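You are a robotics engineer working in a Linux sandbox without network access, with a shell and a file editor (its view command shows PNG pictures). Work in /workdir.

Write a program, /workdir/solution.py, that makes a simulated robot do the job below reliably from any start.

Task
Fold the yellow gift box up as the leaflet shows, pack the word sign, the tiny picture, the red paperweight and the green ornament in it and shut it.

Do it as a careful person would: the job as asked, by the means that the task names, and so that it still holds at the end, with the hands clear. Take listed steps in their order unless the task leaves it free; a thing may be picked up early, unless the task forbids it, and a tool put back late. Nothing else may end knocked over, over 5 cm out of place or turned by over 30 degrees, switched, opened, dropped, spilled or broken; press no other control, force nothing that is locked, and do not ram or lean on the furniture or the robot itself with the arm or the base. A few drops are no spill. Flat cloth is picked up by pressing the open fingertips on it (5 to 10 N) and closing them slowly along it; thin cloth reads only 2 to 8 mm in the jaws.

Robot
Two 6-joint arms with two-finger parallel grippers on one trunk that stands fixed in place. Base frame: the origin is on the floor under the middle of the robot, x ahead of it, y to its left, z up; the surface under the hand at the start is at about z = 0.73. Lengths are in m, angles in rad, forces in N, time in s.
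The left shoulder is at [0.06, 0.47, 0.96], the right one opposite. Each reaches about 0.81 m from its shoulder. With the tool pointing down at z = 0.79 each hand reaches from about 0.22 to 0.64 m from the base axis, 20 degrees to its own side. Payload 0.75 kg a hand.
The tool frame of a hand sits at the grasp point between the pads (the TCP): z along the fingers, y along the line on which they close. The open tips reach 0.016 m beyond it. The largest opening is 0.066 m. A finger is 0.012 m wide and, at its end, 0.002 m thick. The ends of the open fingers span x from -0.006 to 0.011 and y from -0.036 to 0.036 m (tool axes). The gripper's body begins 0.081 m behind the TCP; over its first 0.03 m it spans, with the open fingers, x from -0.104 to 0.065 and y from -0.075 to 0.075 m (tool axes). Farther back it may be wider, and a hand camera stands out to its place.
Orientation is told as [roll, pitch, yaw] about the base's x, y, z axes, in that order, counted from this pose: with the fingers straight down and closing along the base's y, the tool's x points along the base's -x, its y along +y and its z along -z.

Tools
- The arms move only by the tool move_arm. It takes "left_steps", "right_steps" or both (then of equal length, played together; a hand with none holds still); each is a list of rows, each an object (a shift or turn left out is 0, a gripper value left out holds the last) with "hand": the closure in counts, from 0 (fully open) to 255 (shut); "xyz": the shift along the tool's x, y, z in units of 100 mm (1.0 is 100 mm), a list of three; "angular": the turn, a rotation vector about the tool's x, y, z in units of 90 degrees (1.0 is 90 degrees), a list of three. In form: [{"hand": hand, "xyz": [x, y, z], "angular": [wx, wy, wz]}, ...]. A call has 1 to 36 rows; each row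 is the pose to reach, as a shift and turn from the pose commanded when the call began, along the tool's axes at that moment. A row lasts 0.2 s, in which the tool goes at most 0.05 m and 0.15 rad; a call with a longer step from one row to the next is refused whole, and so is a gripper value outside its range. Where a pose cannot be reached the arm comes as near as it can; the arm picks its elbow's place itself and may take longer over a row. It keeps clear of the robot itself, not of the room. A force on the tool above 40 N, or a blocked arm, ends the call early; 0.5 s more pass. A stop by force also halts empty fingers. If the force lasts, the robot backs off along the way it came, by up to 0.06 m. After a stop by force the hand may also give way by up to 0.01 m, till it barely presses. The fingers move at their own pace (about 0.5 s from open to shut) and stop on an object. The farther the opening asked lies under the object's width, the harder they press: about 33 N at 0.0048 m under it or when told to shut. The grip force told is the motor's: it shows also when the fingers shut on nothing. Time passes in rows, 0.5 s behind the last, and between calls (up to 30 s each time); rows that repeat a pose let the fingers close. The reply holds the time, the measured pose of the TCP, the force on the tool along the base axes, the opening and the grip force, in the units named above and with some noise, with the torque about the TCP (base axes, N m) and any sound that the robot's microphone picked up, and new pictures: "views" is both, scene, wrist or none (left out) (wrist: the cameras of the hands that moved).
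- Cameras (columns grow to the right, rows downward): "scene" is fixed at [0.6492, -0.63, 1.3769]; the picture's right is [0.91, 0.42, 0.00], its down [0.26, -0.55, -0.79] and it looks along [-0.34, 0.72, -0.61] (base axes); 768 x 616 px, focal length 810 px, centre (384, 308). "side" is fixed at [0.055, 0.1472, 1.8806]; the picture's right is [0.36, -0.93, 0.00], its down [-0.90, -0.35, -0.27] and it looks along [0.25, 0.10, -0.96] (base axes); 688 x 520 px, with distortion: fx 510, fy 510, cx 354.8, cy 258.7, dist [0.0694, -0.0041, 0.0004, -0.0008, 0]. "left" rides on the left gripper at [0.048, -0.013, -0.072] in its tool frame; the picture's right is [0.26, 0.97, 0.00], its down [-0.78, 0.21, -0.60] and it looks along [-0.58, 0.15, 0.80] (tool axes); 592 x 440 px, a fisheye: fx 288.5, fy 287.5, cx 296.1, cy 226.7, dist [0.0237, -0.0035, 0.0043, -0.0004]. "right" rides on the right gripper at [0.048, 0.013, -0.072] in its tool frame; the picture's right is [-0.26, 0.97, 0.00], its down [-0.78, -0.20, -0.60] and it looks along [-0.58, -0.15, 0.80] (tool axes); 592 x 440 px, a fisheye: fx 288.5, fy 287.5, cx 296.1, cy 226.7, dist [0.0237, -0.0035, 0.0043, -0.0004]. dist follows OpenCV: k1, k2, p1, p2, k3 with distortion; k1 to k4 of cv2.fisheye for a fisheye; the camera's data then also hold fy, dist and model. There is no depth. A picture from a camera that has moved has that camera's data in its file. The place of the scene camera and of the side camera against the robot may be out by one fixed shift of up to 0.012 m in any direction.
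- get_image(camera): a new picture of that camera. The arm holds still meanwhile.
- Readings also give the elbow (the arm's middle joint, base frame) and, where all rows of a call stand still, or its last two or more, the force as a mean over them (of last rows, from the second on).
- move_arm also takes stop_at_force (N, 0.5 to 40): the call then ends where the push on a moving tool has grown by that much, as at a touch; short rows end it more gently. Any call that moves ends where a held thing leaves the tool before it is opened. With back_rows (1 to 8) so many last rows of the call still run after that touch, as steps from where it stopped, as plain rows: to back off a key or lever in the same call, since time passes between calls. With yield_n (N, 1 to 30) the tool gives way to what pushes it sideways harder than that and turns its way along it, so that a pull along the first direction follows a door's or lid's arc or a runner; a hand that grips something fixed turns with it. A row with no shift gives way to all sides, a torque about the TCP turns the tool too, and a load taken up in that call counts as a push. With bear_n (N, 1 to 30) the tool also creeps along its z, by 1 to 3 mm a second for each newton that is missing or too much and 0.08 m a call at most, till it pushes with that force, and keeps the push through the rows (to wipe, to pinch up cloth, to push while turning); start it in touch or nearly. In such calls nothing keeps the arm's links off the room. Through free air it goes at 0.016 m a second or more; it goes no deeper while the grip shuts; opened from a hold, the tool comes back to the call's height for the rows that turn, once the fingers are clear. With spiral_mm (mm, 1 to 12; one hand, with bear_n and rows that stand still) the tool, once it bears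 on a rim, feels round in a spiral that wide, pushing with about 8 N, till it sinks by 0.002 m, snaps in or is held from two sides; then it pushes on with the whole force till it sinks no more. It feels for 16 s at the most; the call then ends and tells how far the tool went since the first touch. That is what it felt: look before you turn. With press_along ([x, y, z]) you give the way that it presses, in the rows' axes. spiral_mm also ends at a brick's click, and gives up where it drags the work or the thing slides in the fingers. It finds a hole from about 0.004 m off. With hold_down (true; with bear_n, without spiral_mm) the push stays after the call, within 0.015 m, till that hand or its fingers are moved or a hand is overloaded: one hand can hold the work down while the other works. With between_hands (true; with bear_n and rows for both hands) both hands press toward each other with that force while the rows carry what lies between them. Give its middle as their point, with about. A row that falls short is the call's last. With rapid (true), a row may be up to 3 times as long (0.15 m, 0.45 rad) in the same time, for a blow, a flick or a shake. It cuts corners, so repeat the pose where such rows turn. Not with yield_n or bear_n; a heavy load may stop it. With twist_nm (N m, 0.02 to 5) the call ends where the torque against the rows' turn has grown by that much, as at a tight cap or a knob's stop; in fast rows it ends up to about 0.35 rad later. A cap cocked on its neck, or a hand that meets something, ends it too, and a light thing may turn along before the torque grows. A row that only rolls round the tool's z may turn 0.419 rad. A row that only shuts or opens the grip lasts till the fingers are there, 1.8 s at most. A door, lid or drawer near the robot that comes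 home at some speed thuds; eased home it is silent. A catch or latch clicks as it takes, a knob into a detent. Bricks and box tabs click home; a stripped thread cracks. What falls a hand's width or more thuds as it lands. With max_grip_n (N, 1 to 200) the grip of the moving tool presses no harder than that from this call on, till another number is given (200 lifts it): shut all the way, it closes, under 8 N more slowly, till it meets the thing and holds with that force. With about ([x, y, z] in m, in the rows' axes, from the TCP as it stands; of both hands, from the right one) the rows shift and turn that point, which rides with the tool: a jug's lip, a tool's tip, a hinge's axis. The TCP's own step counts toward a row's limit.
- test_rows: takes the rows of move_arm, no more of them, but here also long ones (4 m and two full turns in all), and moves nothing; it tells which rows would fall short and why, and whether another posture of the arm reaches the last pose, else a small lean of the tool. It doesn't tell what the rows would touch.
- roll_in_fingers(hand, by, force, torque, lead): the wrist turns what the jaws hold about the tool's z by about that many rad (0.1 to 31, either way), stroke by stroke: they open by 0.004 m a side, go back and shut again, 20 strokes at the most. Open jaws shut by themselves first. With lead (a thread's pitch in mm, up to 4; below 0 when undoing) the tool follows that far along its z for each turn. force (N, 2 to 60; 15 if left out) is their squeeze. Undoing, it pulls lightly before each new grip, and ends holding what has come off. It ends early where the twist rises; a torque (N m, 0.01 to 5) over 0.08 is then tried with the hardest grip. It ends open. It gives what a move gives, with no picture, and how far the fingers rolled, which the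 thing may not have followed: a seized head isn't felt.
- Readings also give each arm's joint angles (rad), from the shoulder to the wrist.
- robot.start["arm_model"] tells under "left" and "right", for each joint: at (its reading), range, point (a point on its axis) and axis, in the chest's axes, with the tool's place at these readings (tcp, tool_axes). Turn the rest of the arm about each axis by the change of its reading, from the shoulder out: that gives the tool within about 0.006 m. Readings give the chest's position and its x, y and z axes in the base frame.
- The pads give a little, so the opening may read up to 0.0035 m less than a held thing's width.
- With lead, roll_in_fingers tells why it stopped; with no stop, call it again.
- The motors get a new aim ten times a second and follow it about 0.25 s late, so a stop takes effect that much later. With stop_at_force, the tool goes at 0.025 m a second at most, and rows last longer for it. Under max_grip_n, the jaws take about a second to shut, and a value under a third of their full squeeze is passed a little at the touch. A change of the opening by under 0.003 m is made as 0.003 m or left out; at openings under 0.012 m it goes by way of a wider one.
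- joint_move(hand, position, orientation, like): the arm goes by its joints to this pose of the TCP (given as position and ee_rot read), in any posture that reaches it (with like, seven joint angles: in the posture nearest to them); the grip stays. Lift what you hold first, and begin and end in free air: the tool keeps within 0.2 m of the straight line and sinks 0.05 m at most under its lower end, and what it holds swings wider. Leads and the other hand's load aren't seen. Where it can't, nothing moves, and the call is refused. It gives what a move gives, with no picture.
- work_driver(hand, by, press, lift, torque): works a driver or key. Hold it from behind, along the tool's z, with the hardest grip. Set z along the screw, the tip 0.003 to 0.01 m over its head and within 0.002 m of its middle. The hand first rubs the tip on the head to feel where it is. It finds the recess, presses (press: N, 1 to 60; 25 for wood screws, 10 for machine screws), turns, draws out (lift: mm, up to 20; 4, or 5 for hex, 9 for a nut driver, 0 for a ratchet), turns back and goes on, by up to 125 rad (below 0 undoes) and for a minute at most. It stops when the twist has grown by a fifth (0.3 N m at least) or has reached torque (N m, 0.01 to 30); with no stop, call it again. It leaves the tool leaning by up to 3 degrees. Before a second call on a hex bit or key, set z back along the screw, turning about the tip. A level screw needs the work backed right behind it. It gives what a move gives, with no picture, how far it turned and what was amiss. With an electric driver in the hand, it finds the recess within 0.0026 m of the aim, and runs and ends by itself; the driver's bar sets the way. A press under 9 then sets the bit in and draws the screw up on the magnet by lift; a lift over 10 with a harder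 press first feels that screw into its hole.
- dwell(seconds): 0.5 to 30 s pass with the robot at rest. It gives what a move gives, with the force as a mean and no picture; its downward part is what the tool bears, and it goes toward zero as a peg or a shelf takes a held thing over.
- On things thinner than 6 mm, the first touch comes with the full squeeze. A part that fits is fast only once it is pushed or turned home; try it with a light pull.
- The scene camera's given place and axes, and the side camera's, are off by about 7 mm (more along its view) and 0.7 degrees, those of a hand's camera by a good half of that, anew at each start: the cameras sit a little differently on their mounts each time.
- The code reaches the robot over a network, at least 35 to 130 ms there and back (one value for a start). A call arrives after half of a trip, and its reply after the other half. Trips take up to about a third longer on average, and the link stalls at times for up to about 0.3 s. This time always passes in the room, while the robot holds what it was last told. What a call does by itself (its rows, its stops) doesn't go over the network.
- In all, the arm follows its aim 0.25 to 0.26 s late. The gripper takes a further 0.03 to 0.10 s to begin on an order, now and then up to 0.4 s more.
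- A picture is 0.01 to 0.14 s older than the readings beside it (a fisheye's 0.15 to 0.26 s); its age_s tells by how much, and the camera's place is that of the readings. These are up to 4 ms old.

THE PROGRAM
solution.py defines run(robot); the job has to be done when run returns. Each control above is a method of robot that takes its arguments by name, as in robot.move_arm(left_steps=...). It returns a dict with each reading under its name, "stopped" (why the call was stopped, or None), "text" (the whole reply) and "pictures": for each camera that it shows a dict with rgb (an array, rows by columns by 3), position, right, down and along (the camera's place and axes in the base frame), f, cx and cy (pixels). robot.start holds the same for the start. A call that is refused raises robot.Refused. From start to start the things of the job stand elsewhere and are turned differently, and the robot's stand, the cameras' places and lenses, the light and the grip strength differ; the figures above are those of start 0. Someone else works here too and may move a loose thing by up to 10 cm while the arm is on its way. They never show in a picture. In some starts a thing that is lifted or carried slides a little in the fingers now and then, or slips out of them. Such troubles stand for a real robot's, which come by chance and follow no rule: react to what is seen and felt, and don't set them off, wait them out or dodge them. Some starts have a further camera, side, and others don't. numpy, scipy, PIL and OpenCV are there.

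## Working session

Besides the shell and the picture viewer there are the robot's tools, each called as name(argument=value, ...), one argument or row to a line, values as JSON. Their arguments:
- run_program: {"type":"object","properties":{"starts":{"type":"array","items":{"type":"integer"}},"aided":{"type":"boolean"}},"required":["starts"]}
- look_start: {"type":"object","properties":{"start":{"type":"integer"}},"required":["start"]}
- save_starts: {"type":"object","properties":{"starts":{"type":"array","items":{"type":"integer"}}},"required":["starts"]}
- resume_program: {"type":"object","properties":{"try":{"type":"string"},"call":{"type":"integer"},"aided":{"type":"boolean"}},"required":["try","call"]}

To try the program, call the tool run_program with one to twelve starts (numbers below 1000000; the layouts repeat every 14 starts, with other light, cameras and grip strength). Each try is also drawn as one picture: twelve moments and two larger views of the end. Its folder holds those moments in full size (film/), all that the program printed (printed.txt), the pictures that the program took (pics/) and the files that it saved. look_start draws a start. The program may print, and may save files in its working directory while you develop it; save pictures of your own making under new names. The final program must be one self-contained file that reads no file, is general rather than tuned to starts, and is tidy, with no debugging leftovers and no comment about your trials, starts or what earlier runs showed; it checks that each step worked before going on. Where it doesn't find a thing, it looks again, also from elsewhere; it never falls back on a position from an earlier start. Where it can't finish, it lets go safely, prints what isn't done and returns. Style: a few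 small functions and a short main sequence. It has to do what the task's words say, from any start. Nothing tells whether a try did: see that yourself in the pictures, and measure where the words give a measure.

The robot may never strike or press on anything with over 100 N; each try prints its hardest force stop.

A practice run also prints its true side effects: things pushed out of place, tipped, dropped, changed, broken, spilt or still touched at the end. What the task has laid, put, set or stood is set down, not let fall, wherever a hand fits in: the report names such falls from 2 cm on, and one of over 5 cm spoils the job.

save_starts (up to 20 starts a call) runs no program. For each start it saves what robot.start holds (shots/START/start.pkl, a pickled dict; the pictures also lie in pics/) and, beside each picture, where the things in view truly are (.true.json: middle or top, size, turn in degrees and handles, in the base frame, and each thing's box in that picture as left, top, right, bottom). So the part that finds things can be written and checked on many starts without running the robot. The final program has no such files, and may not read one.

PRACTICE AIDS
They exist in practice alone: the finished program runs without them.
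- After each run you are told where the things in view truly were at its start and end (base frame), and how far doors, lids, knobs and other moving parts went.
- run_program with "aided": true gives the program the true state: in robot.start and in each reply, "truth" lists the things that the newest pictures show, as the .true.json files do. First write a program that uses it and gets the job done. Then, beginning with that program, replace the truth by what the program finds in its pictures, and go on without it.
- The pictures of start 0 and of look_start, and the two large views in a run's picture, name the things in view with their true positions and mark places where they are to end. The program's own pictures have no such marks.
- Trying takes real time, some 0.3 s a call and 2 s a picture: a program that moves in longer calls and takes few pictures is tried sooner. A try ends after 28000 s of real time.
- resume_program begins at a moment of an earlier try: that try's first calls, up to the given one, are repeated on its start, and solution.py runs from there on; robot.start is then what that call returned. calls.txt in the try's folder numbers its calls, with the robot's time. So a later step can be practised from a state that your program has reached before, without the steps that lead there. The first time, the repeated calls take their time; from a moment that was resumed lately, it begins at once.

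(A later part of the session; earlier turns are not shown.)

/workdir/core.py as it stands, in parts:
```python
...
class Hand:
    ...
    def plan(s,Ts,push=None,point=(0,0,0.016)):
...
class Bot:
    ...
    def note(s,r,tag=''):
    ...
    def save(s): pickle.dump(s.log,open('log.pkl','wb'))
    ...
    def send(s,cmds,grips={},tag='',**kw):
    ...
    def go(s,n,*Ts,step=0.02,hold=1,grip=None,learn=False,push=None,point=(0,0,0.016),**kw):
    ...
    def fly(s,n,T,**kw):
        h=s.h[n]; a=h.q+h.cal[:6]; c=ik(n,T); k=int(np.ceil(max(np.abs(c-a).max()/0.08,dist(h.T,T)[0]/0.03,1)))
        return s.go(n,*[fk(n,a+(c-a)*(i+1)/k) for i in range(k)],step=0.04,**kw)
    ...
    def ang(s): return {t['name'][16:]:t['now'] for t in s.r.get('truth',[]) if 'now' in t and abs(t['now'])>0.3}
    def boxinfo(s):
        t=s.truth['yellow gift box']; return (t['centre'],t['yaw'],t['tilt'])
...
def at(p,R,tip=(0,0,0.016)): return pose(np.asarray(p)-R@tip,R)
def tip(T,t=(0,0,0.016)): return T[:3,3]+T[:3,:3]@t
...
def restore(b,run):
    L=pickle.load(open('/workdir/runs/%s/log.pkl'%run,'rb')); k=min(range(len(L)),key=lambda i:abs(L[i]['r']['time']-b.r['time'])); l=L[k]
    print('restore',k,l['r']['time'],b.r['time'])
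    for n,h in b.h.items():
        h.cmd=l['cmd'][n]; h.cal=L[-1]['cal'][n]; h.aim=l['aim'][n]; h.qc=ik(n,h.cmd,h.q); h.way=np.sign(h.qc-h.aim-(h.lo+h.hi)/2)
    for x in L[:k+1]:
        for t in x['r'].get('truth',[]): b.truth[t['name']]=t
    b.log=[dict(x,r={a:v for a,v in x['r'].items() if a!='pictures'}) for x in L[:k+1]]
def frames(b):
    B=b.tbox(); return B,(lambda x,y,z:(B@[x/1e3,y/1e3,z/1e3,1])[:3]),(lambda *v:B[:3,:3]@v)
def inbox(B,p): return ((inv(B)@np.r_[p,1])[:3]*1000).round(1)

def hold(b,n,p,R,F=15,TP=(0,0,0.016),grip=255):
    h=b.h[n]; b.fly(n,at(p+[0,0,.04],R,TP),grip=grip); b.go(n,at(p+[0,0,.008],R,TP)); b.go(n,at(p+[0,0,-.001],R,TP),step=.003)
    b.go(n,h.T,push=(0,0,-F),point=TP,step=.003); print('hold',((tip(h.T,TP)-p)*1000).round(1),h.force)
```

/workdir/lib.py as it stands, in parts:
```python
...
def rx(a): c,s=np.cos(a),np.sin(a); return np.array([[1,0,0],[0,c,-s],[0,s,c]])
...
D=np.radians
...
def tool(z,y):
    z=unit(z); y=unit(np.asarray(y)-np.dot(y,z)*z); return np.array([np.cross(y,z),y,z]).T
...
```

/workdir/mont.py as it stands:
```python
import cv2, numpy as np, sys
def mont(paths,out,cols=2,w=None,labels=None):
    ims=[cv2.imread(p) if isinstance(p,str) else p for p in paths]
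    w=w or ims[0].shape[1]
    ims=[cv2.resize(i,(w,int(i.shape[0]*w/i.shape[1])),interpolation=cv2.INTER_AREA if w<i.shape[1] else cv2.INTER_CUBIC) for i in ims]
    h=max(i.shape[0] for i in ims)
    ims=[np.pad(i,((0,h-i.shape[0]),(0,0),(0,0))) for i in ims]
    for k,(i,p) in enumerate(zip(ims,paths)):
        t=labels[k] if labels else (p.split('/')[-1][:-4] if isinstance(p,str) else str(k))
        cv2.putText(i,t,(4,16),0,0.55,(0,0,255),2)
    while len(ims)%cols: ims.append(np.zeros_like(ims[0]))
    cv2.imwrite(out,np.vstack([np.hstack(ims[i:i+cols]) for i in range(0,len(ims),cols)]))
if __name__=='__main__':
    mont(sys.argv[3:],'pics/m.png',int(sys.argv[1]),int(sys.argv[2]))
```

resume_program(
  try="runs/005_start5",
  call=14,
  aided=true,
)

```text
start 5: the program crashed; ended at 128 s after 26 calls; force stops 1, the hardest at 45 N; side effects: none; picture: runs/009_start5/film.png
truly, at the start (base frame, m): yellow gift box middle [0.329, -0.023, 0.731], turned -89.0 degrees; word sign middle [0.449, -0.223, 0.75], turned -79.0 degrees; yellow gift box inside top [0.331, -0.023, 0.733], turned -89.0 degrees; tiny picture middle [0.452, -0.325, 0.748], turned -93.0 degrees; red paperweight middle [0.349, -0.226, 0.751], turned -71.0 degrees; green ornament middle [0.357, -0.321, 0.75], turned -105.0 degrees; yellow gift box back wall middle [0.419, -0.021, 0.731], turned to -0.0 degrees (shut 90.0, open 0.0); yellow gift box left side middle [0.326, 0.082, 0.731], turned to 0.0 degrees (shut 90.0, open 0.0); yellow gift box left back ear middle [0.416, 0.084, 0.731], turned to 0.0 degrees (shut 90.0, open 0.0); yellow gift box front wall middle [0.239, -0.026, 0.731], turned to -0.0 degrees (shut 90.0, open 0.0); yellow gift box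 left front ear middle [0.235, 0.079, 0.731], turned to 0.0 degrees (shut 90.0, open 0.0); yellow gift box right side middle [0.332, -0.128, 0.731], turned to 0.0 degrees (shut 90.0, open 0.0); yellow gift box wall top middle [0.216, -0.026, 0.731], turned to -0.0 degrees (shut 90.0, open 0.0); yellow gift box right back ear middle [0.421, -0.126, 0.731], turned to 0.0 degrees (shut 90.0, open 0.0); yellow gift box lid middle [0.504, -0.019, 0.731], turned to -0.0 degrees (shut 90.0, open 0.0); yellow gift box inner wall middle [0.193, -0.027, 0.731], turned to -0.0 degrees (shut 90.0, open 0.0)
truly, at the end (base frame, m): yellow gift box middle [0.329, -0.027, 0.731], turned -89.0 degrees; word sign middle [0.449, -0.223, 0.75], turned -79.0 degrees; yellow gift box inside top [0.331, -0.027, 0.733], turned -89.0 degrees; tiny picture middle [0.452, -0.325, 0.748], turned -93.0 degrees; red paperweight middle [0.349, -0.226, 0.751], turned -71.0 degrees; green ornament middle [0.357, -0.321, 0.75], turned -105.0 degrees; yellow gift box left side middle [0.328, 0.078, 0.732], turned to 0.1 degrees (shut 90.0, open 0.0); yellow gift box right side middle [0.331, -0.132, 0.732], turned to 0.1 degrees (shut 90.0, open 0.0); yellow gift box left back ear middle [0.417, 0.08, 0.732], turned to 0.4 degrees (shut 90.0, open 0.0); yellow gift box back wall middle [0.42, -0.025, 0.732], turned to 0.1 degrees (shut 90.0, open 0.0); yellow gift box front wall middle [0.239, -0.028, 0.732], turned to 0.3 degrees (shut 90.0, open 0.0); yellow gift box left front ear middle [0.236, 0.077, 0.732], turned to 0.2 degrees (shut 90.0, open 0.0); yellow gift box wall top middle [0.216, -0.029, 0.732], turned to -0.0 degrees (shut 90.0, open 0.0); yellow gift box right back ear middle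 [0.421, -0.13, 0.732], turned to 0.1 degrees (shut 90.0, open 0.0); yellow gift box right front ear middle [0.24, -0.133, 0.732], turned to 0.2 degrees (shut 90.0, open 0.0); yellow gift box inner wall middle [0.194, -0.029, 0.732], turned to -0.0 degrees (shut 90.0, open 0.0)
truly, parts that move: yellow gift box back wall turns from 90 (shut) to 0 (open) degrees: -0 at the start, -0 to 0.1 on the way, 0.1 at the end; yellow gift box left side turns from 90 (shut) to 0 (open) degrees: 0 at the start, 0 to 8.1 on the way, 0.1 at the end; yellow gift box left back ear turns from 90 (shut) to 0 (open) degrees: 0 at the start, 0 to 0.4 on the way, 0.4 at the end; yellow gift box front wall turns from 90 (shut) to 0 (open) degrees: -0 at the start, -0 to 0.3 on the way, 0.3 at the end; yellow gift box left front ear turns from 90 (shut) to 0 (open) degrees: 0 at the start, 0 to 0.2 on the way, 0.2 at the end; yellow gift box right side turns from 90 (shut) to 0 (open) degrees: 0 at the start, 0 to 0.1 on the way, 0.1 at the end; yellow gift box wall top turns from 90 (shut) to 0 (open) degrees: -0 at the start, -0 to -0 on the way, -0 at the end; yellow gift box right back ear turns from 90 (shut) to 0 (open) degrees: 0 at the start, 0 to 0.1 on the way, 0.1 at the end
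1. ] {} [0.329, -0.024, 0.731]
3.0 [-83.9 -10.4  20.9] [-3.6  6.3  1.7] {} [0.329, -0.024, 0.731]
6.0 [-88.2 -15.4  16.9] [-0.4  1.2  2.6] {} [0.329, -0.024, 0.731]
back [-136.4   -1.1   25.8] [ 6.4 -8.3 -6.1] {} [0.329, -0.024, 0.731]
tilt 5 14 [-134.4   -0.8    0.3] [-11.5  19.5  17. ] {} [0.329, -0.024, 0.731]
push [-123.2   -7.4    1.5] [-2.1 12.5 -1.4] {'left side': 0.4} [0.329, -0.024, 0.731]
3.0 [-121.4   -6.2    3. ] [-4.8 16.7 -7.1] {'left side': 2.8} [0.329, -0.025, 0.731]
6.0 [-121.2   -5.6    3.8] [ 4.9  0.7 -8.6] {'left side': 3.6} [0.329, -0.026, 0.731]
10.0 [-120.8   -5.5    5.8] [-2.4 14.1 -8.2] {'left side': 6.6} [0.329, -0.026, 0.731]
15.0 [-120.4   -5.3    6.7] [-1.8 11.5 -9.8] {'left side': 8.1} [0.33, -0.026, 0.731]
22.0 [-105.6  -10.    18.4] [ 0.2  4.3 -6.7] {} [0.33, -0.026, 0.731]
back [-134.9   -0.8   25.5] [ 7.1 -9.9 -5.2] {} [0.33, -0.026, 0.731]
tilt 15 20 [-133.3   -0.6    0.4] [-12.4  19.3  19.7] {} [0.33, -0.026, 0.731]
STOP stopped in row 3 (right hand): the force on the tool passed its limit at 45 N (the readings are from after the stop); the commanded pose is now the measured one
   >> stopped in row 3 (right hand): the force on the tool passed its limit at 45 N (the readings are from after the stop); the commanded pose is now the measured one
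push [-128.2    0.2    2.7] [ 1.6 -2.1 -0.4] {'left back ear': 0.4} [0.329, -0.027, 0.731]
Traceback (most recent call last):
  File "solution.py", line 15, in run
    a=D(a); b.go('left',A(-85.5-r*np.cos(a),z0+r*np.sin(a)),push=V(N*np.cos(a),0,-N*np.sin(a)),point=TP,step=.001,views='wrist'); rep(np.degrees(a).round())
            ~~~~^^^^^^^^^^^^^^^^^^^^^^^^^^^^^^^^^^^^^^^^^^^^^^^^^^^^^^^^^^^^^^^^^^^^^^^^^^^^^^^^^^^^^^^^^^^^^^^^^^^^^^^^^^^^^^^^
  File "/workdir/core.py", line 78, in go
    Q=h.plan(P,push,point); r=s.send({n:Q+[Q[-1]]*hold},{n:grip},**kw)
                              ~~~~~~^^^^^^^^^^^^^^^^^^^^^^^^^^^^^^^^^^
  File "/workdir/core.py", line 61, in send
    r=s.robot.move_arm(**a,**(kw if k+36>=N else {}))
Refused: row 1 steps farther than a row can; nothing moved
```

```bash
cd /workdir; head -8 runs/009_start5/printed.txt; python3 -c "
import cv2,glob
from mont import mont
f=sorted(glob.glob('runs/009_start5/pics/*_left.png')); f=[x for x in f if '000_' not in x]; print(len(f))
mont([cv2.imread(f[i])[150:270,330:450] for i in (6,7,8,9,10,11)],'pics/m.png',6,300)"
```

```text
restore 14 65.2 65.2
hold [-0.3  1.1 -0.6] [ 2.3  4.6 29.6]
tilt 15 14 [-134.1   -0.6    0.7] [-11.9  19.4  20.2] {} [0.329, -0.023, 0.731]
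push [-110.9  -14.9    5.2] [-2.   2.7 -1. ] {} [0.329, -0.024, 0.731]
3.0 [-83.9 -10.4  20.9] [-3.6  6.3  1.7] {} [0.329, -0.024, 0.731]
6.0 [-88.2 -15.4  16.9] [-0.4  1.2  2.6] {} [0.329, -0.024, 0.731]
back [-136.4   -1.1   25.8] [ 6.4 -8.3 -6.1] {} [0.329, -0.024, 0.731]
tilt 5 14 [-134.4   -0.8    0.3] [-11.5  19.5  17. ] {} [0.329, -0.024, 0.731]
15
```

View /workdir/pics/m.png

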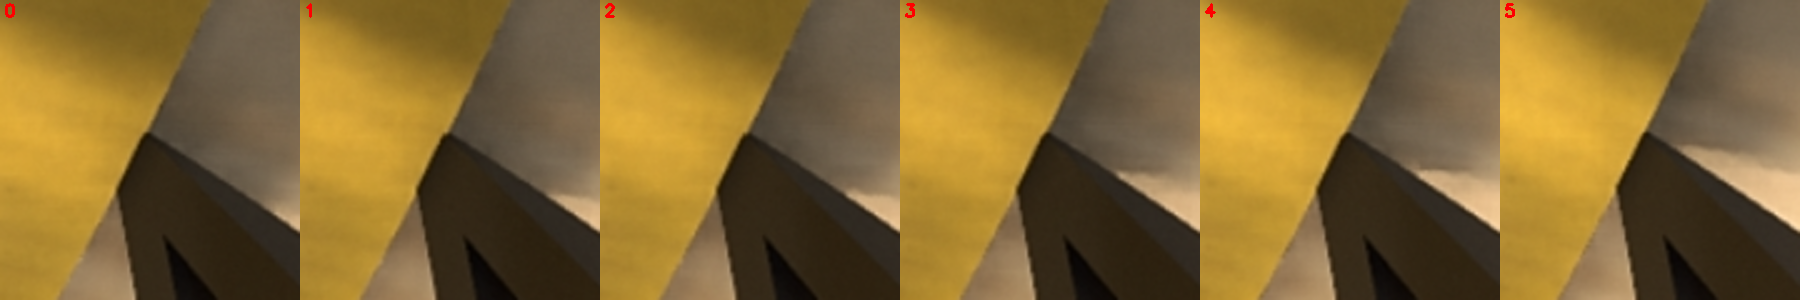

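```bash
cd /workdir
cat > solution.py <<'E'
import sys; sys.path.insert(0,'/workdir')
from core import *
def run(robot):
    b=Bot(robot); restore(b,'005_start5')
    B,W,V=frames(b); L=b.h['left']
    hold(b,'right',W(20,35,2),tool(V(-.6,.1,-1),V(-1,0,0)),F=14)
    u=np.array([.9,-.43,0]); TP=(0,0.033,0.016); t=D(10); N=8
    Rl=tool(V(*(u*np.sin(t)+[0,0,-np.cos(t)])),V(*-u)); A=lambda p:at(W(*p),Rl,TP); c=np.array([-118,104,0.])
    rep=lambda *a:print(*a,inbox(B,tip(L.T,TP)),L.force,b.ang(),b.boxinfo())
    b.fly('left',A(c-8*u+[0,0,40]),grip=0,views='wrist'); B,W,V=frames(b)
    b.go('left',A(c-8*u+[0,0,8])); b.go('left',A(c-8*u),A(c+u),step=.002); rep()
    b.go('left',L.T,push=V(*(u*N+[0,0,-4])),point=TP,step=.003,views='wrist'); rep('push')
    x0,y0,z0=inbox(B,tip(L.T,TP)); r=y0-67.2
    for a in (5,10,15,22,30,40):
        a=D(a); b.go('left',A((x0,67.2+r*np.cos(a),z0+r*np.sin(a))),push=V(*(rx(a)@u*N)),point=TP,step=.001,views='wrist'); rep(np.degrees(a).round())
        if a>0.1 and b.ang().get('left back ear',0)<2: break
    b.go('left',A((-130,110,25)),step=.003,views='wrist'); rep('back')
    if b.ang().get('left back ear',0)>8:
        TP=(0,0,0.016); t=D(45); Rl=tool(V(np.sin(t),0,-np.cos(t)),V(-1,0,0))
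        b.go('left',A((-140,100,25)),grip=255); b.go('left',A((-135,100,2)),step=.003)
        b.go('left',A((-120,100,3)),step=.003,views='wrist'); rep('under')
        for a in (45,65,90,120,150):
            P=lambda a:A((-116,67.2+30*np.cos(D(a)),30*np.sin(D(a))))
            b.go('left',*[P(x) for x in range(15,a+1,10)],step=.006,views='wrist'); rep(a)
            b.go('left',*[P(x) for x in range(a,14,-10)],step=.006,views='wrist'); rep('back')
    b.save()
E
```

```text
(no output)
```

resume_program(
  try="runs/005_start5",
  call=14,
  aided=true,
)

```text
start 5: the program ran to its end; ended at 94 s after 13 calls; force stops 0; side effects: gift box is still touched; picture: runs/010_start5/film.png
truly, at the start (base frame, m): yellow gift box middle [0.329, -0.023, 0.731], turned -89.0 degrees; word sign middle [0.449, -0.223, 0.75], turned -79.0 degrees; yellow gift box inside top [0.331, -0.023, 0.733], turned -89.0 degrees; tiny picture middle [0.452, -0.325, 0.748], turned -93.0 degrees; red paperweight middle [0.349, -0.226, 0.751], turned -71.0 degrees; green ornament middle [0.357, -0.321, 0.75], turned -105.0 degrees; yellow gift box back wall middle [0.419, -0.021, 0.731], turned to -0.0 degrees (shut 90.0, open 0.0); yellow gift box left side middle [0.326, 0.082, 0.731], turned to 0.0 degrees (shut 90.0, open 0.0); yellow gift box left back ear middle [0.416, 0.084, 0.731], turned to 0.0 degrees (shut 90.0, open 0.0); yellow gift box front wall middle [0.239, -0.026, 0.731], turned to -0.0 degrees (shut 90.0, open 0.0); yellow gift box left front ear middle [0.235, 0.079, 0.731], turned to 0.0 degrees (shut 90.0, open 0.0); yellow gift box right side middle [0.332, -0.128, 0.731], turned to 0.0 degrees (shut 90.0, open 0.0); yellow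 gift box wall top middle [0.216, -0.026, 0.731], turned to -0.0 degrees (shut 90.0, open 0.0); yellow gift box right back ear middle [0.421, -0.126, 0.731], turned to 0.0 degrees (shut 90.0, open 0.0); yellow gift box lid middle [0.504, -0.019, 0.731], turned to -0.0 degrees (shut 90.0, open 0.0); yellow gift box inner wall middle [0.193, -0.027, 0.731], turned to -0.0 degrees (shut 90.0, open 0.0)
truly, at the end (base frame, m): yellow gift box middle [0.328, -0.025, 0.731], turned -88.0 degrees; word sign middle [0.449, -0.223, 0.75], turned -79.0 degrees; yellow gift box inside top [0.33, -0.025, 0.733], turned -88.0 degrees; tiny picture middle [0.452, -0.325, 0.748], turned -93.0 degrees; red paperweight middle [0.349, -0.226, 0.751], turned -71.0 degrees; green ornament middle [0.357, -0.321, 0.75], turned -105.0 degrees; yellow gift box left back ear middle [0.414, 0.083, 0.732], turned to 0.1 degrees (shut 90.0, open 0.0); yellow gift box back wall middle [0.418, -0.022, 0.731], turned to 0.1 degrees (shut 90.0, open 0.0); yellow gift box right side middle [0.331, -0.13, 0.731], turned to 0.1 degrees (shut 90.0, open 0.0); yellow gift box left lid wing middle [0.503, 0.076, 0.732], turned to -0.0 degrees (shut 90.0, open 0.0); yellow gift box right back ear middle [0.42, -0.127, 0.731], turned to 0.1 degrees (shut 90.0, open 0.0); yellow gift box left side middle [0.325, 0.08, 0.732], turned to 1.4 degrees (shut 90.0, open 0.0); yellow gift box front wall middle [0.238, -0.027, 0.732], turned to -0.0 degrees (shut 90.0, open 0.0); yellow gift box lid middle [0.503, -0.02, 0.732], turned to -0.1 degrees (shut 90.0, open 0.0); yellow gift box right front ear middle [0.239, -0.132, 0.732], turned to -0.0 degrees (shut 90.0, open 0.0); yellow gift box wall top middle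 [0.215, -0.028, 0.732], turned to -0.0 degrees (shut 90.0, open 0.0)
truly, parts that move: yellow gift box back wall turns from 90 (shut) to 0 (open) degrees: -0 at the start, -0 to 0.1 on the way, 0.1 at the end; yellow gift box left side turns from 90 (shut) to 0 (open) degrees: 0 at the start, 0 to 2.4 on the way, 1.4 at the end; yellow gift box left back ear turns from 90 (shut) to 0 (open) degrees: 0 at the start, 0 to 8.6 on the way, 0.1 at the end; yellow gift box front wall turns from 90 (shut) to 0 (open) degrees: -0 at the start, -0 to -0 on the way, -0 at the end; yellow gift box left front ear turns from 90 (shut) to 0 (open) degrees: 0 at the start, 0 to 0 on the way, 0 at the end; yellow gift box right side turns from 90 (shut) to 0 (open) degrees: 0 at the start, 0 to 0.1 on the way, 0.1 at the end; yellow gift box wall top turns from 90 (shut) to 0 (open) degrees: -0 at the start, -0 to -0 on the way, -0 at the end; yellow gift box right back ear turns from 90 (shut) to 0 (open) degrees: 0 at the start, 0 to 0.1 on the way, 0.1 at the end
restore 14 65.2 65.2
hold [0.5 0.6 0.4] [ 1.1  3.6 20. ]
[-121.2  107.6    0.8] [-9.  10.8  4.2] {} ([0.328, -0.024, 0.731], -89.0, 0)
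push [-116.3  102.8    0.7] [-4.4 12.3  5.4] {} ([0.328, -0.024, 0.731], -89.0, 0)
5.0 [-116.2  102.5    2.4] [ 5.4  5.3 -8.2] {'left back ear': 1.9, 'left side': 1.3} ([0.328, -0.024, 0.731], -88.0, 0)
10.0 [-115.9  102.     4.2] [12.7 -2.6 -6.3] {'left back ear': 4.0, 'left side': 2.2} ([0.328, -0.025, 0.731], -88.0, 0)
15.0 [-116.5  100.8    7.8] [12.2 -2.8 -6.5] {'left back ear': 8.6, 'left side': 2.4} ([0.328, -0.025, 0.731], -88.0, 0)
22.0 [-95.5  77.2  13.6] [ 9.2 -9.9 -6.4] {'left side': 1.4} ([0.328, -0.025, 0.731], -88.0, 0)
back [-133.7  107.9   22.7] [ 2.9 -2.7 -4.8] {'left side': 1.4} ([0.328, -0.025, 0.731], -88.0, 0)
```

```bash
cd /workdir; cat > solution.py <<'E'
import sys; sys.path.insert(0,'/workdir')
from core import *
def run(robot):
    b=Bot(robot); restore(b,'005_start5')
    B,W,V=frames(b); L=b.h['left']
    hold(b,'right',W(20,25,2),tool(V(-.6,.1,-1),V(-1,0,0)),F=17)
    TP=(0,0.033,0.016)
    for what,td,N,da in (('side',10,12,5),('side',3,15,10),('ear',10,10,5),('ear',3,12,10),('ear',20,12,10)):
        if what=='side': u=np.array([1,0,0.]); c=np.array([-125,25,0.]); piv=np.array([-85.5,0,0]); rot=ry; key='left side'
        else: u=np.array([.9,-.43,0]); c=np.array([-118,104,0.]); piv=np.array([0,67.2,0]); rot=rx; key='left back ear'
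        t=D(td); Rl=tool(V(*(u*np.sin(t)+[0,0,-np.cos(t)])),V(*-u)); A=lambda p:at(W(*p),Rl,TP)
        rep=lambda *a:print(*a,inbox(B,tip(L.T,TP)),L.force,b.ang(),b.boxinfo())
        b.go('left',A(c-8*u+[0,0,40]),grip=0,views='wrist'); B,W,V=frames(b)
        b.go('left',A(c-8*u+[0,0,8])); b.go('left',A(c-8*u),A(c+u),step=.002)
        b.go('left',L.T,push=V(*(u*N+[0,0,-5])),point=TP,step=.003); rep(what,td,N,da)
        p0=inbox(B,tip(L.T,TP)); Q=[]; L.way=np.zeros(6)
        for a in np.radians(np.arange(da,36,da)):
            F=V(*(rot(a)@(u*N+[0,0,(4 if what=='side' else 1)*min(1,a/0.2)]))); L.push=F; q=L.q
            Q+=L.plan([A(piv+rot(a)@(p0-piv))],F,TP); L.q=L.aim
        b.send({'left':Q+[Q[-1]]},views='wrist'); rep('  up')
        b.go('left',A(c-12*u+[0,0,25]),step=.003,views='wrist'); rep('  back')
        if b.ang().get(key,0)>5: break
    b.save()
E
```

```text
(no output)
```

resume_program(
  try="runs/005_start5",
  call=14,
  aided=true,
)

```text
start 5: the program ran to its end; ended at 101 s after 16 calls; force stops 0; side effects: gift box is still touched; picture: runs/011_start5/film.png
truly, at the start (base frame, m): yellow gift box middle [0.329, -0.023, 0.731], turned -89.0 degrees; word sign middle [0.449, -0.223, 0.75], turned -79.0 degrees; yellow gift box inside top [0.331, -0.023, 0.733], turned -89.0 degrees; tiny picture middle [0.452, -0.325, 0.748], turned -93.0 degrees; red paperweight middle [0.349, -0.226, 0.751], turned -71.0 degrees; green ornament middle [0.357, -0.321, 0.75], turned -105.0 degrees; yellow gift box back wall middle [0.419, -0.021, 0.731], turned to -0.0 degrees (shut 90.0, open 0.0); yellow gift box left side middle [0.326, 0.082, 0.731], turned to 0.0 degrees (shut 90.0, open 0.0); yellow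 gift box left back ear middle [0.416, 0.084, 0.731], turned to 0.0 degrees (shut 90.0, open 0.0); yellow gift box front wall middle [0.239, -0.026, 0.731], turned to -0.0 degrees (shut 90.0, open 0.0); yellow gift box left front ear middle [0.235, 0.079, 0.731], turned to 0.0 degrees (shut 90.0, open 0.0); yellow gift box right side middle [0.332, -0.128, 0.731], turned to 0.0 degrees (shut 90.0, open 0.0); yellow gift box wall top middle [0.216, -0.026, 0.731], turned to -0.0 degrees (shut 90.0, open 0.0); yellow gift box right back ear middle [0.421, -0.126, 0.731], turned to 0.0 degrees (shut 90.0, open 0.0); yellow gift box lid middle [0.504, -0.019, 0.731], turned to -0.0 degrees (shut 90.0, open 0.0); yellow gift box inner wall middle [0.193, -0.027, 0.731], turned to -0.0 degrees (shut 90.0, open 0.0)
truly, at the end (base frame, m): yellow gift box middle [0.329, -0.025, 0.731], turned -89.0 degrees; word sign middle [0.449, -0.223, 0.75], turned -79.0 degrees; yellow gift box inside top [0.33, -0.025, 0.733], turned -89.0 degrees; tiny picture middle [0.452, -0.325, 0.748], turned -93.0 degrees; red paperweight middle [0.349, -0.226, 0.751], turned -71.0 degrees; green ornament middle [0.357, -0.321, 0.75], turned -105.0 degrees; yellow gift box left side middle [0.326, 0.08, 0.735], turned to 11.6 degrees (shut 90.0, open 0.0); yellow gift box back wall middle [0.419, -0.023, 0.731], turned to 0.2 degrees (shut 90.0, open 0.0); yellow gift box left back ear middle [0.416, 0.082, 0.735], turned to 0.1 degrees (shut 90.0, open 0.0); yellow gift box right side middle [0.331, -0.13, 0.731], turned to 0.1 degrees (shut 90.0, open 0.0); yellow gift box right back ear middle [0.42, -0.128, 0.732], turned to 0.2 degrees (shut 90.0, open 0.0); yellow gift box front wall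 middle [0.238, -0.027, 0.732], turned to 0.0 degrees (shut 90.0, open 0.0); yellow gift box left front ear middle [0.235, 0.078, 0.735], turned to -0.0 degrees (shut 90.0, open 0.0); yellow gift box right front ear middle [0.24, -0.132, 0.732], turned to -0.0 degrees (shut 90.0, open 0.0); yellow gift box wall top middle [0.215, -0.027, 0.732], turned to -0.0 degrees (shut 90.0, open 0.0); yellow gift box lid middle [0.504, -0.021, 0.732], turned to -0.1 degrees (shut 90.0, open 0.0)
truly, parts that move: yellow gift box back wall turns from 90 (shut) to 0 (open) degrees: -0 at the start, -0 to 0.2 on the way, 0.2 at the end; yellow gift box left side turns from 90 (shut) to 0 (open) degrees: 0 at the start, 0 to 31.2 on the way, 11.6 at the end; yellow gift box left back ear turns from 90 (shut) to 0 (open) degrees: 0 at the start, 0 to 0.1 on the way, 0.1 at the end; yellow gift box front wall turns from 90 (shut) to 0 (open) degrees: -0 at the start, -0 to -0 on the way, 0 at the end; yellow gift box left front ear turns from 90 (shut) to 0 (open) degrees: 0 at the start, 0 to 0 on the way, -0 at the end; yellow gift box right side turns from 90 (shut) to 0 (open) degrees: 0 at the start, 0 to 0.1 on the way, 0.1 at the end; yellow gift box wall top turns from 90 (shut) to 0 (open) degrees: -0 at the start, -0 to -0 on the way, -0 at the end; yellow gift box right back ear turns from 90 (shut) to 0 (open) degrees: 0 at the start, 0 to 0.2 on the way, 0.2 at the end
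restore 14 65.2 65.2
hold [0.3 0.2 0.4] [ 5.1  6.7 23.9]
side 10 12 5 [-122.9   25.7    0.9] [-4.8 16.2  0.6] {} ([0.329, -0.024, 0.731], -89.0, 0)
  up [-93.7   8.7  28. ] [-0.4  0.2 -6.1] {'left side': 4.4} ([0.329, -0.024, 0.731], -89.0, 0)
  back [-137.6   25.    24.3] [  7.7 -10.   -5.6] {'left side': 4.4} ([0.329, -0.024, 0.731], -89.0, 0)
side 3 15 10 [-122.2   25.4    1.1] [-4.4 21.   0.3] {'left side': 4.7} ([0.329, -0.024, 0.731], -89.0, 0)
  up [-116.9   25.4   17.9] [ 0.4 13.8 -5.7] {'left side': 31.2} ([0.329, -0.025, 0.731], -89.0, 0)
  back [-137.1   24.3   24. ] [  7.2 -10.8  -5. ] {'left side': 11.6} ([0.329, -0.025, 0.731], -89.0, 0)
```

```bash
cd /workdir
tail -1 runs/011_start5/calls.txt
cat > solution.py <<'E'
import sys; sys.path.insert(0,'/workdir')
from core import *
def run(robot):
    b=Bot(robot); restore(b,'011_start5')
    B,W,V=frames(b); L=b.h['left']
    TP=(0,0,0.016); t=D(50); Rl=tool(V(np.sin(t),0,-np.cos(t)),V(-1,0,0)); A=lambda p:at(W(*p),Rl,TP)
    rep=lambda *a:print(*a,inbox(B,tip(L.T,TP)),L.force,b.ang(),b.boxinfo()[0])
    b.go('left',A((-140,0,25)),grip=255); b.go('left',A((-135,0,2)),step=.003)
    b.go('left',A((-120,0,3)),step=.003,views='wrist'); rep('under')
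    P=lambda a:A((-85.5-32*np.cos(D(a)),0,32*np.sin(D(a)))); lo=10
    for a in (50,80,100,120,135):
        b.go('left',*[P(x) for x in range(lo,a+1,5)],step=.006,views='wrist'); rep(a); lo=a-40
        b.go('left',*[P(x) for x in range(a,lo-1,-10)],step=.006,views='wrist'); rep('back')
    b.go('left',A((-120,0,40))); 
    for k in range(2): robot.dwell(seconds=30); b.note(robot.get_image(camera='scene')); rep('30s')
    b.save()
E
```

```text
30 100.6 s move_arm
```

resume_program(
  try="runs/011_start5",
  call=30,
  aided=true,
)

```text
start 5: the program crashed; ended at 167 s after 16 calls; force stops 0; side effects: gift box is still touched; picture: runs/012_start5/film.png
truly, at the start (base frame, m): yellow gift box middle [0.329, -0.023, 0.731], turned -89.0 degrees; word sign middle [0.449, -0.223, 0.75], turned -79.0 degrees; yellow gift box inside top [0.331, -0.023, 0.733], turned -89.0 degrees; tiny picture middle [0.452, -0.325, 0.748], turned -93.0 degrees; red paperweight middle [0.349, -0.226, 0.751], turned -71.0 degrees; green ornament middle [0.357, -0.321, 0.75], turned -105.0 degrees; yellow gift box back wall middle [0.419, -0.021, 0.731], turned to -0.0 degrees (shut 90.0, open 0.0); yellow gift box left side middle [0.326, 0.082, 0.731], turned to 0.0 degrees (shut 90.0, open 0.0); yellow gift box left back ear middle [0.416, 0.084, 0.731], turned to 0.0 degrees (shut 90.0, open 0.0); yellow gift box front wall middle [0.239, -0.026, 0.731], turned to -0.0 degrees (shut 90.0, open 0.0); yellow gift box left front ear middle [0.235, 0.079, 0.731], turned to 0.0 degrees (shut 90.0, open 0.0); yellow gift box right side middle [0.332, -0.128, 0.731], turned to 0.0 degrees (shut 90.0, open 0.0); yellow gift box wall top middle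 [0.216, -0.026, 0.731], turned to -0.0 degrees (shut 90.0, open 0.0); yellow gift box right back ear middle [0.421, -0.126, 0.731], turned to 0.0 degrees (shut 90.0, open 0.0); yellow gift box lid middle [0.504, -0.019, 0.731], turned to -0.0 degrees (shut 90.0, open 0.0); yellow gift box inner wall middle [0.193, -0.027, 0.731], turned to -0.0 degrees (shut 90.0, open 0.0)
truly, at the end (base frame, m): yellow gift box middle [0.329, -0.026, 0.731], turned -89.0 degrees; word sign middle [0.449, -0.223, 0.75], turned -79.0 degrees; yellow gift box inside top [0.331, -0.026, 0.733], turned -89.0 degrees; tiny picture middle [0.452, -0.325, 0.748], turned -93.0 degrees; red paperweight middle [0.349, -0.226, 0.751], turned -71.0 degrees; green ornament middle [0.357, -0.321, 0.75], turned -105.0 degrees; yellow gift box left side middle [0.327, 0.067, 0.75], turned to 67.7 degrees (shut 90.0, open 0.0); yellow gift box back wall middle [0.419, -0.024, 0.731], turned to 0.2 degrees (shut 90.0, open 0.0); yellow gift box right side middle [0.331, -0.131, 0.732], turned to 0.2 degrees (shut 90.0, open 0.0); yellow gift box right back ear middle [0.42, -0.129, 0.732], turned to 0.2 degrees (shut 90.0, open 0.0); yellow gift box left back ear middle [0.417, 0.069, 0.749], turned to 0.1 degrees (shut 90.0, open 0.0); yellow gift box left front ear middle [0.236, 0.066, 0.749], turned to -0.0 degrees (shut 90.0, open 0.0); yellow gift box front wall middle [0.239, -0.027, 0.732], turned to -0.0 degrees (shut 90.0, open 0.0); yellow gift box right front ear middle [0.239, -0.132, 0.732], turned to -0.0 degrees (shut 90.0, open 0.0); yellow gift box wall top middle [0.216, -0.028, 0.732], turned to -0.0 degrees (shut 90.0, open 0.0); yellow gift box lid middle [0.504, -0.022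, 0.732], turned to -0.1 degrees (shut 90.0, open 0.0)
truly, parts that move: yellow gift box back wall turns from 90 (shut) to 0 (open) degrees: -0 at the start, -0 to 0.2 on the way, 0.2 at the end; yellow gift box left side turns from 90 (shut) to 0 (open) degrees: 0 at the start, 0 to 131.4 on the way, 67.7 at the end; yellow gift box left back ear turns from 90 (shut) to 0 (open) degrees: 0 at the start, 0 to 0.1 on the way, 0.1 at the end; yellow gift box front wall turns from 90 (shut) to 0 (open) degrees: -0 at the start, -0 to -0 on the way, -0 at the end; yellow gift box left front ear turns from 90 (shut) to 0 (open) degrees: 0 at the start, 0 to 0 on the way, -0 at the end; yellow gift box right side turns from 90 (shut) to 0 (open) degrees: 0 at the start, 0 to 0.2 on the way, 0.2 at the end; yellow gift box wall top turns from 90 (shut) to 0 (open) degrees: -0 at the start, -0 to -0 on the way, -0 at the end; yellow gift box right back ear turns from 90 (shut) to 0 (open) degrees: 0 at the start, 0 to 0.2 on the way, 0.2 at the end
restore 30 100.6 100.6
under [-122.     3.4    3.1] [-6.1  7.3  6.6] {'left side': 9.8} [0.329, -0.025, 0.731]
50 [-114.9    4.    19.3] [-2.9  9.7 -8.5] {'left side': 36.2} [0.329, -0.025, 0.731]
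back [-120.8    4.4    5.3] [-5.8  9.2  6.7] {'left side': 14.1} [0.329, -0.025, 0.731]
80 [-95.6   5.5  31.6] [-2.3  6.6 -5.7] {'left side': 73.4} [0.329, -0.025, 0.731]
back [-110.4    1.6   21. ] [ 1.8 -0.2  3.3] {'left side': 44.2} [0.329, -0.025, 0.731]
100 [-86.    5.3  29.8] [-5.2  9.3  4.5] {'left side': 90.1} [0.329, -0.025, 0.731]
back [-103.1    1.6   28. ] [ 1.9 -0.9  3.6] {'left side': 58.6} [0.329, -0.025, 0.731]
120 [-74.6   7.6  28.2] [-3.8 10.6  6.7] {'left side': 112.9} [0.329, -0.025, 0.731]
back [-91.3   0.9  34.1] [ 5.3 -4.8 -8.9] {'left side': 81.3} [0.329, -0.026, 0.731]
135 [-65.9   8.1  24. ] [-5.4  9.4  7. ] {'left side': 131.4} [0.329, -0.026, 0.731]
back [-83.8   1.7  32.8] [ 5.  -5.1 -7.8] {'left side': 94.4} [0.329, -0.026, 0.731]
Traceback (most recent call last):
  File "solution.py", line 15, in run
    for k in range(2): robot.dwell(seconds=30); b.note(robot.get_image(camera='scene')); rep('30s')
                                                ~~~~~~^^^^^^^^^^^^^^^^^^^^^^^^^^^^^^^^^
  File "/workdir/core.py", line 38, in note
    for h in s.h.values(): h.read(r)
                           ~~~~~~^^^
  File "/workdir/core.py", line 16, in read
    s.q=ik(s.name,rpose(r,s.name),q6(r[s.name+'_joint angles']))
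                  ~~~~~^^^^^^^^^^
  File "/workdir/lib.py", line 38, in rpose
    def rpose(r,h): return pose(r[h+'_position'],Rot.from_euler('xyz',r[h+'_ee_rot']).as_matrix()@R0)
                                ~^^^^^^^^^^^^^^^
KeyError: 'left_position'
```

```bash
cd /workdir; ls; ls runs
```

```text
__pycache__
agg.py
an1.py
an2.py
an3.py
cal5.pkl
core.py
fit0.py
fit1.py
fit2.py
geo.py
lib.py
mont.py
pics
runs
shots
solution.py
start0
002_start5
003_start5
004_start5
005_start5
006_start5
007_start5
008_start5
009_start5
010_start5
011_start5
012_start5
```

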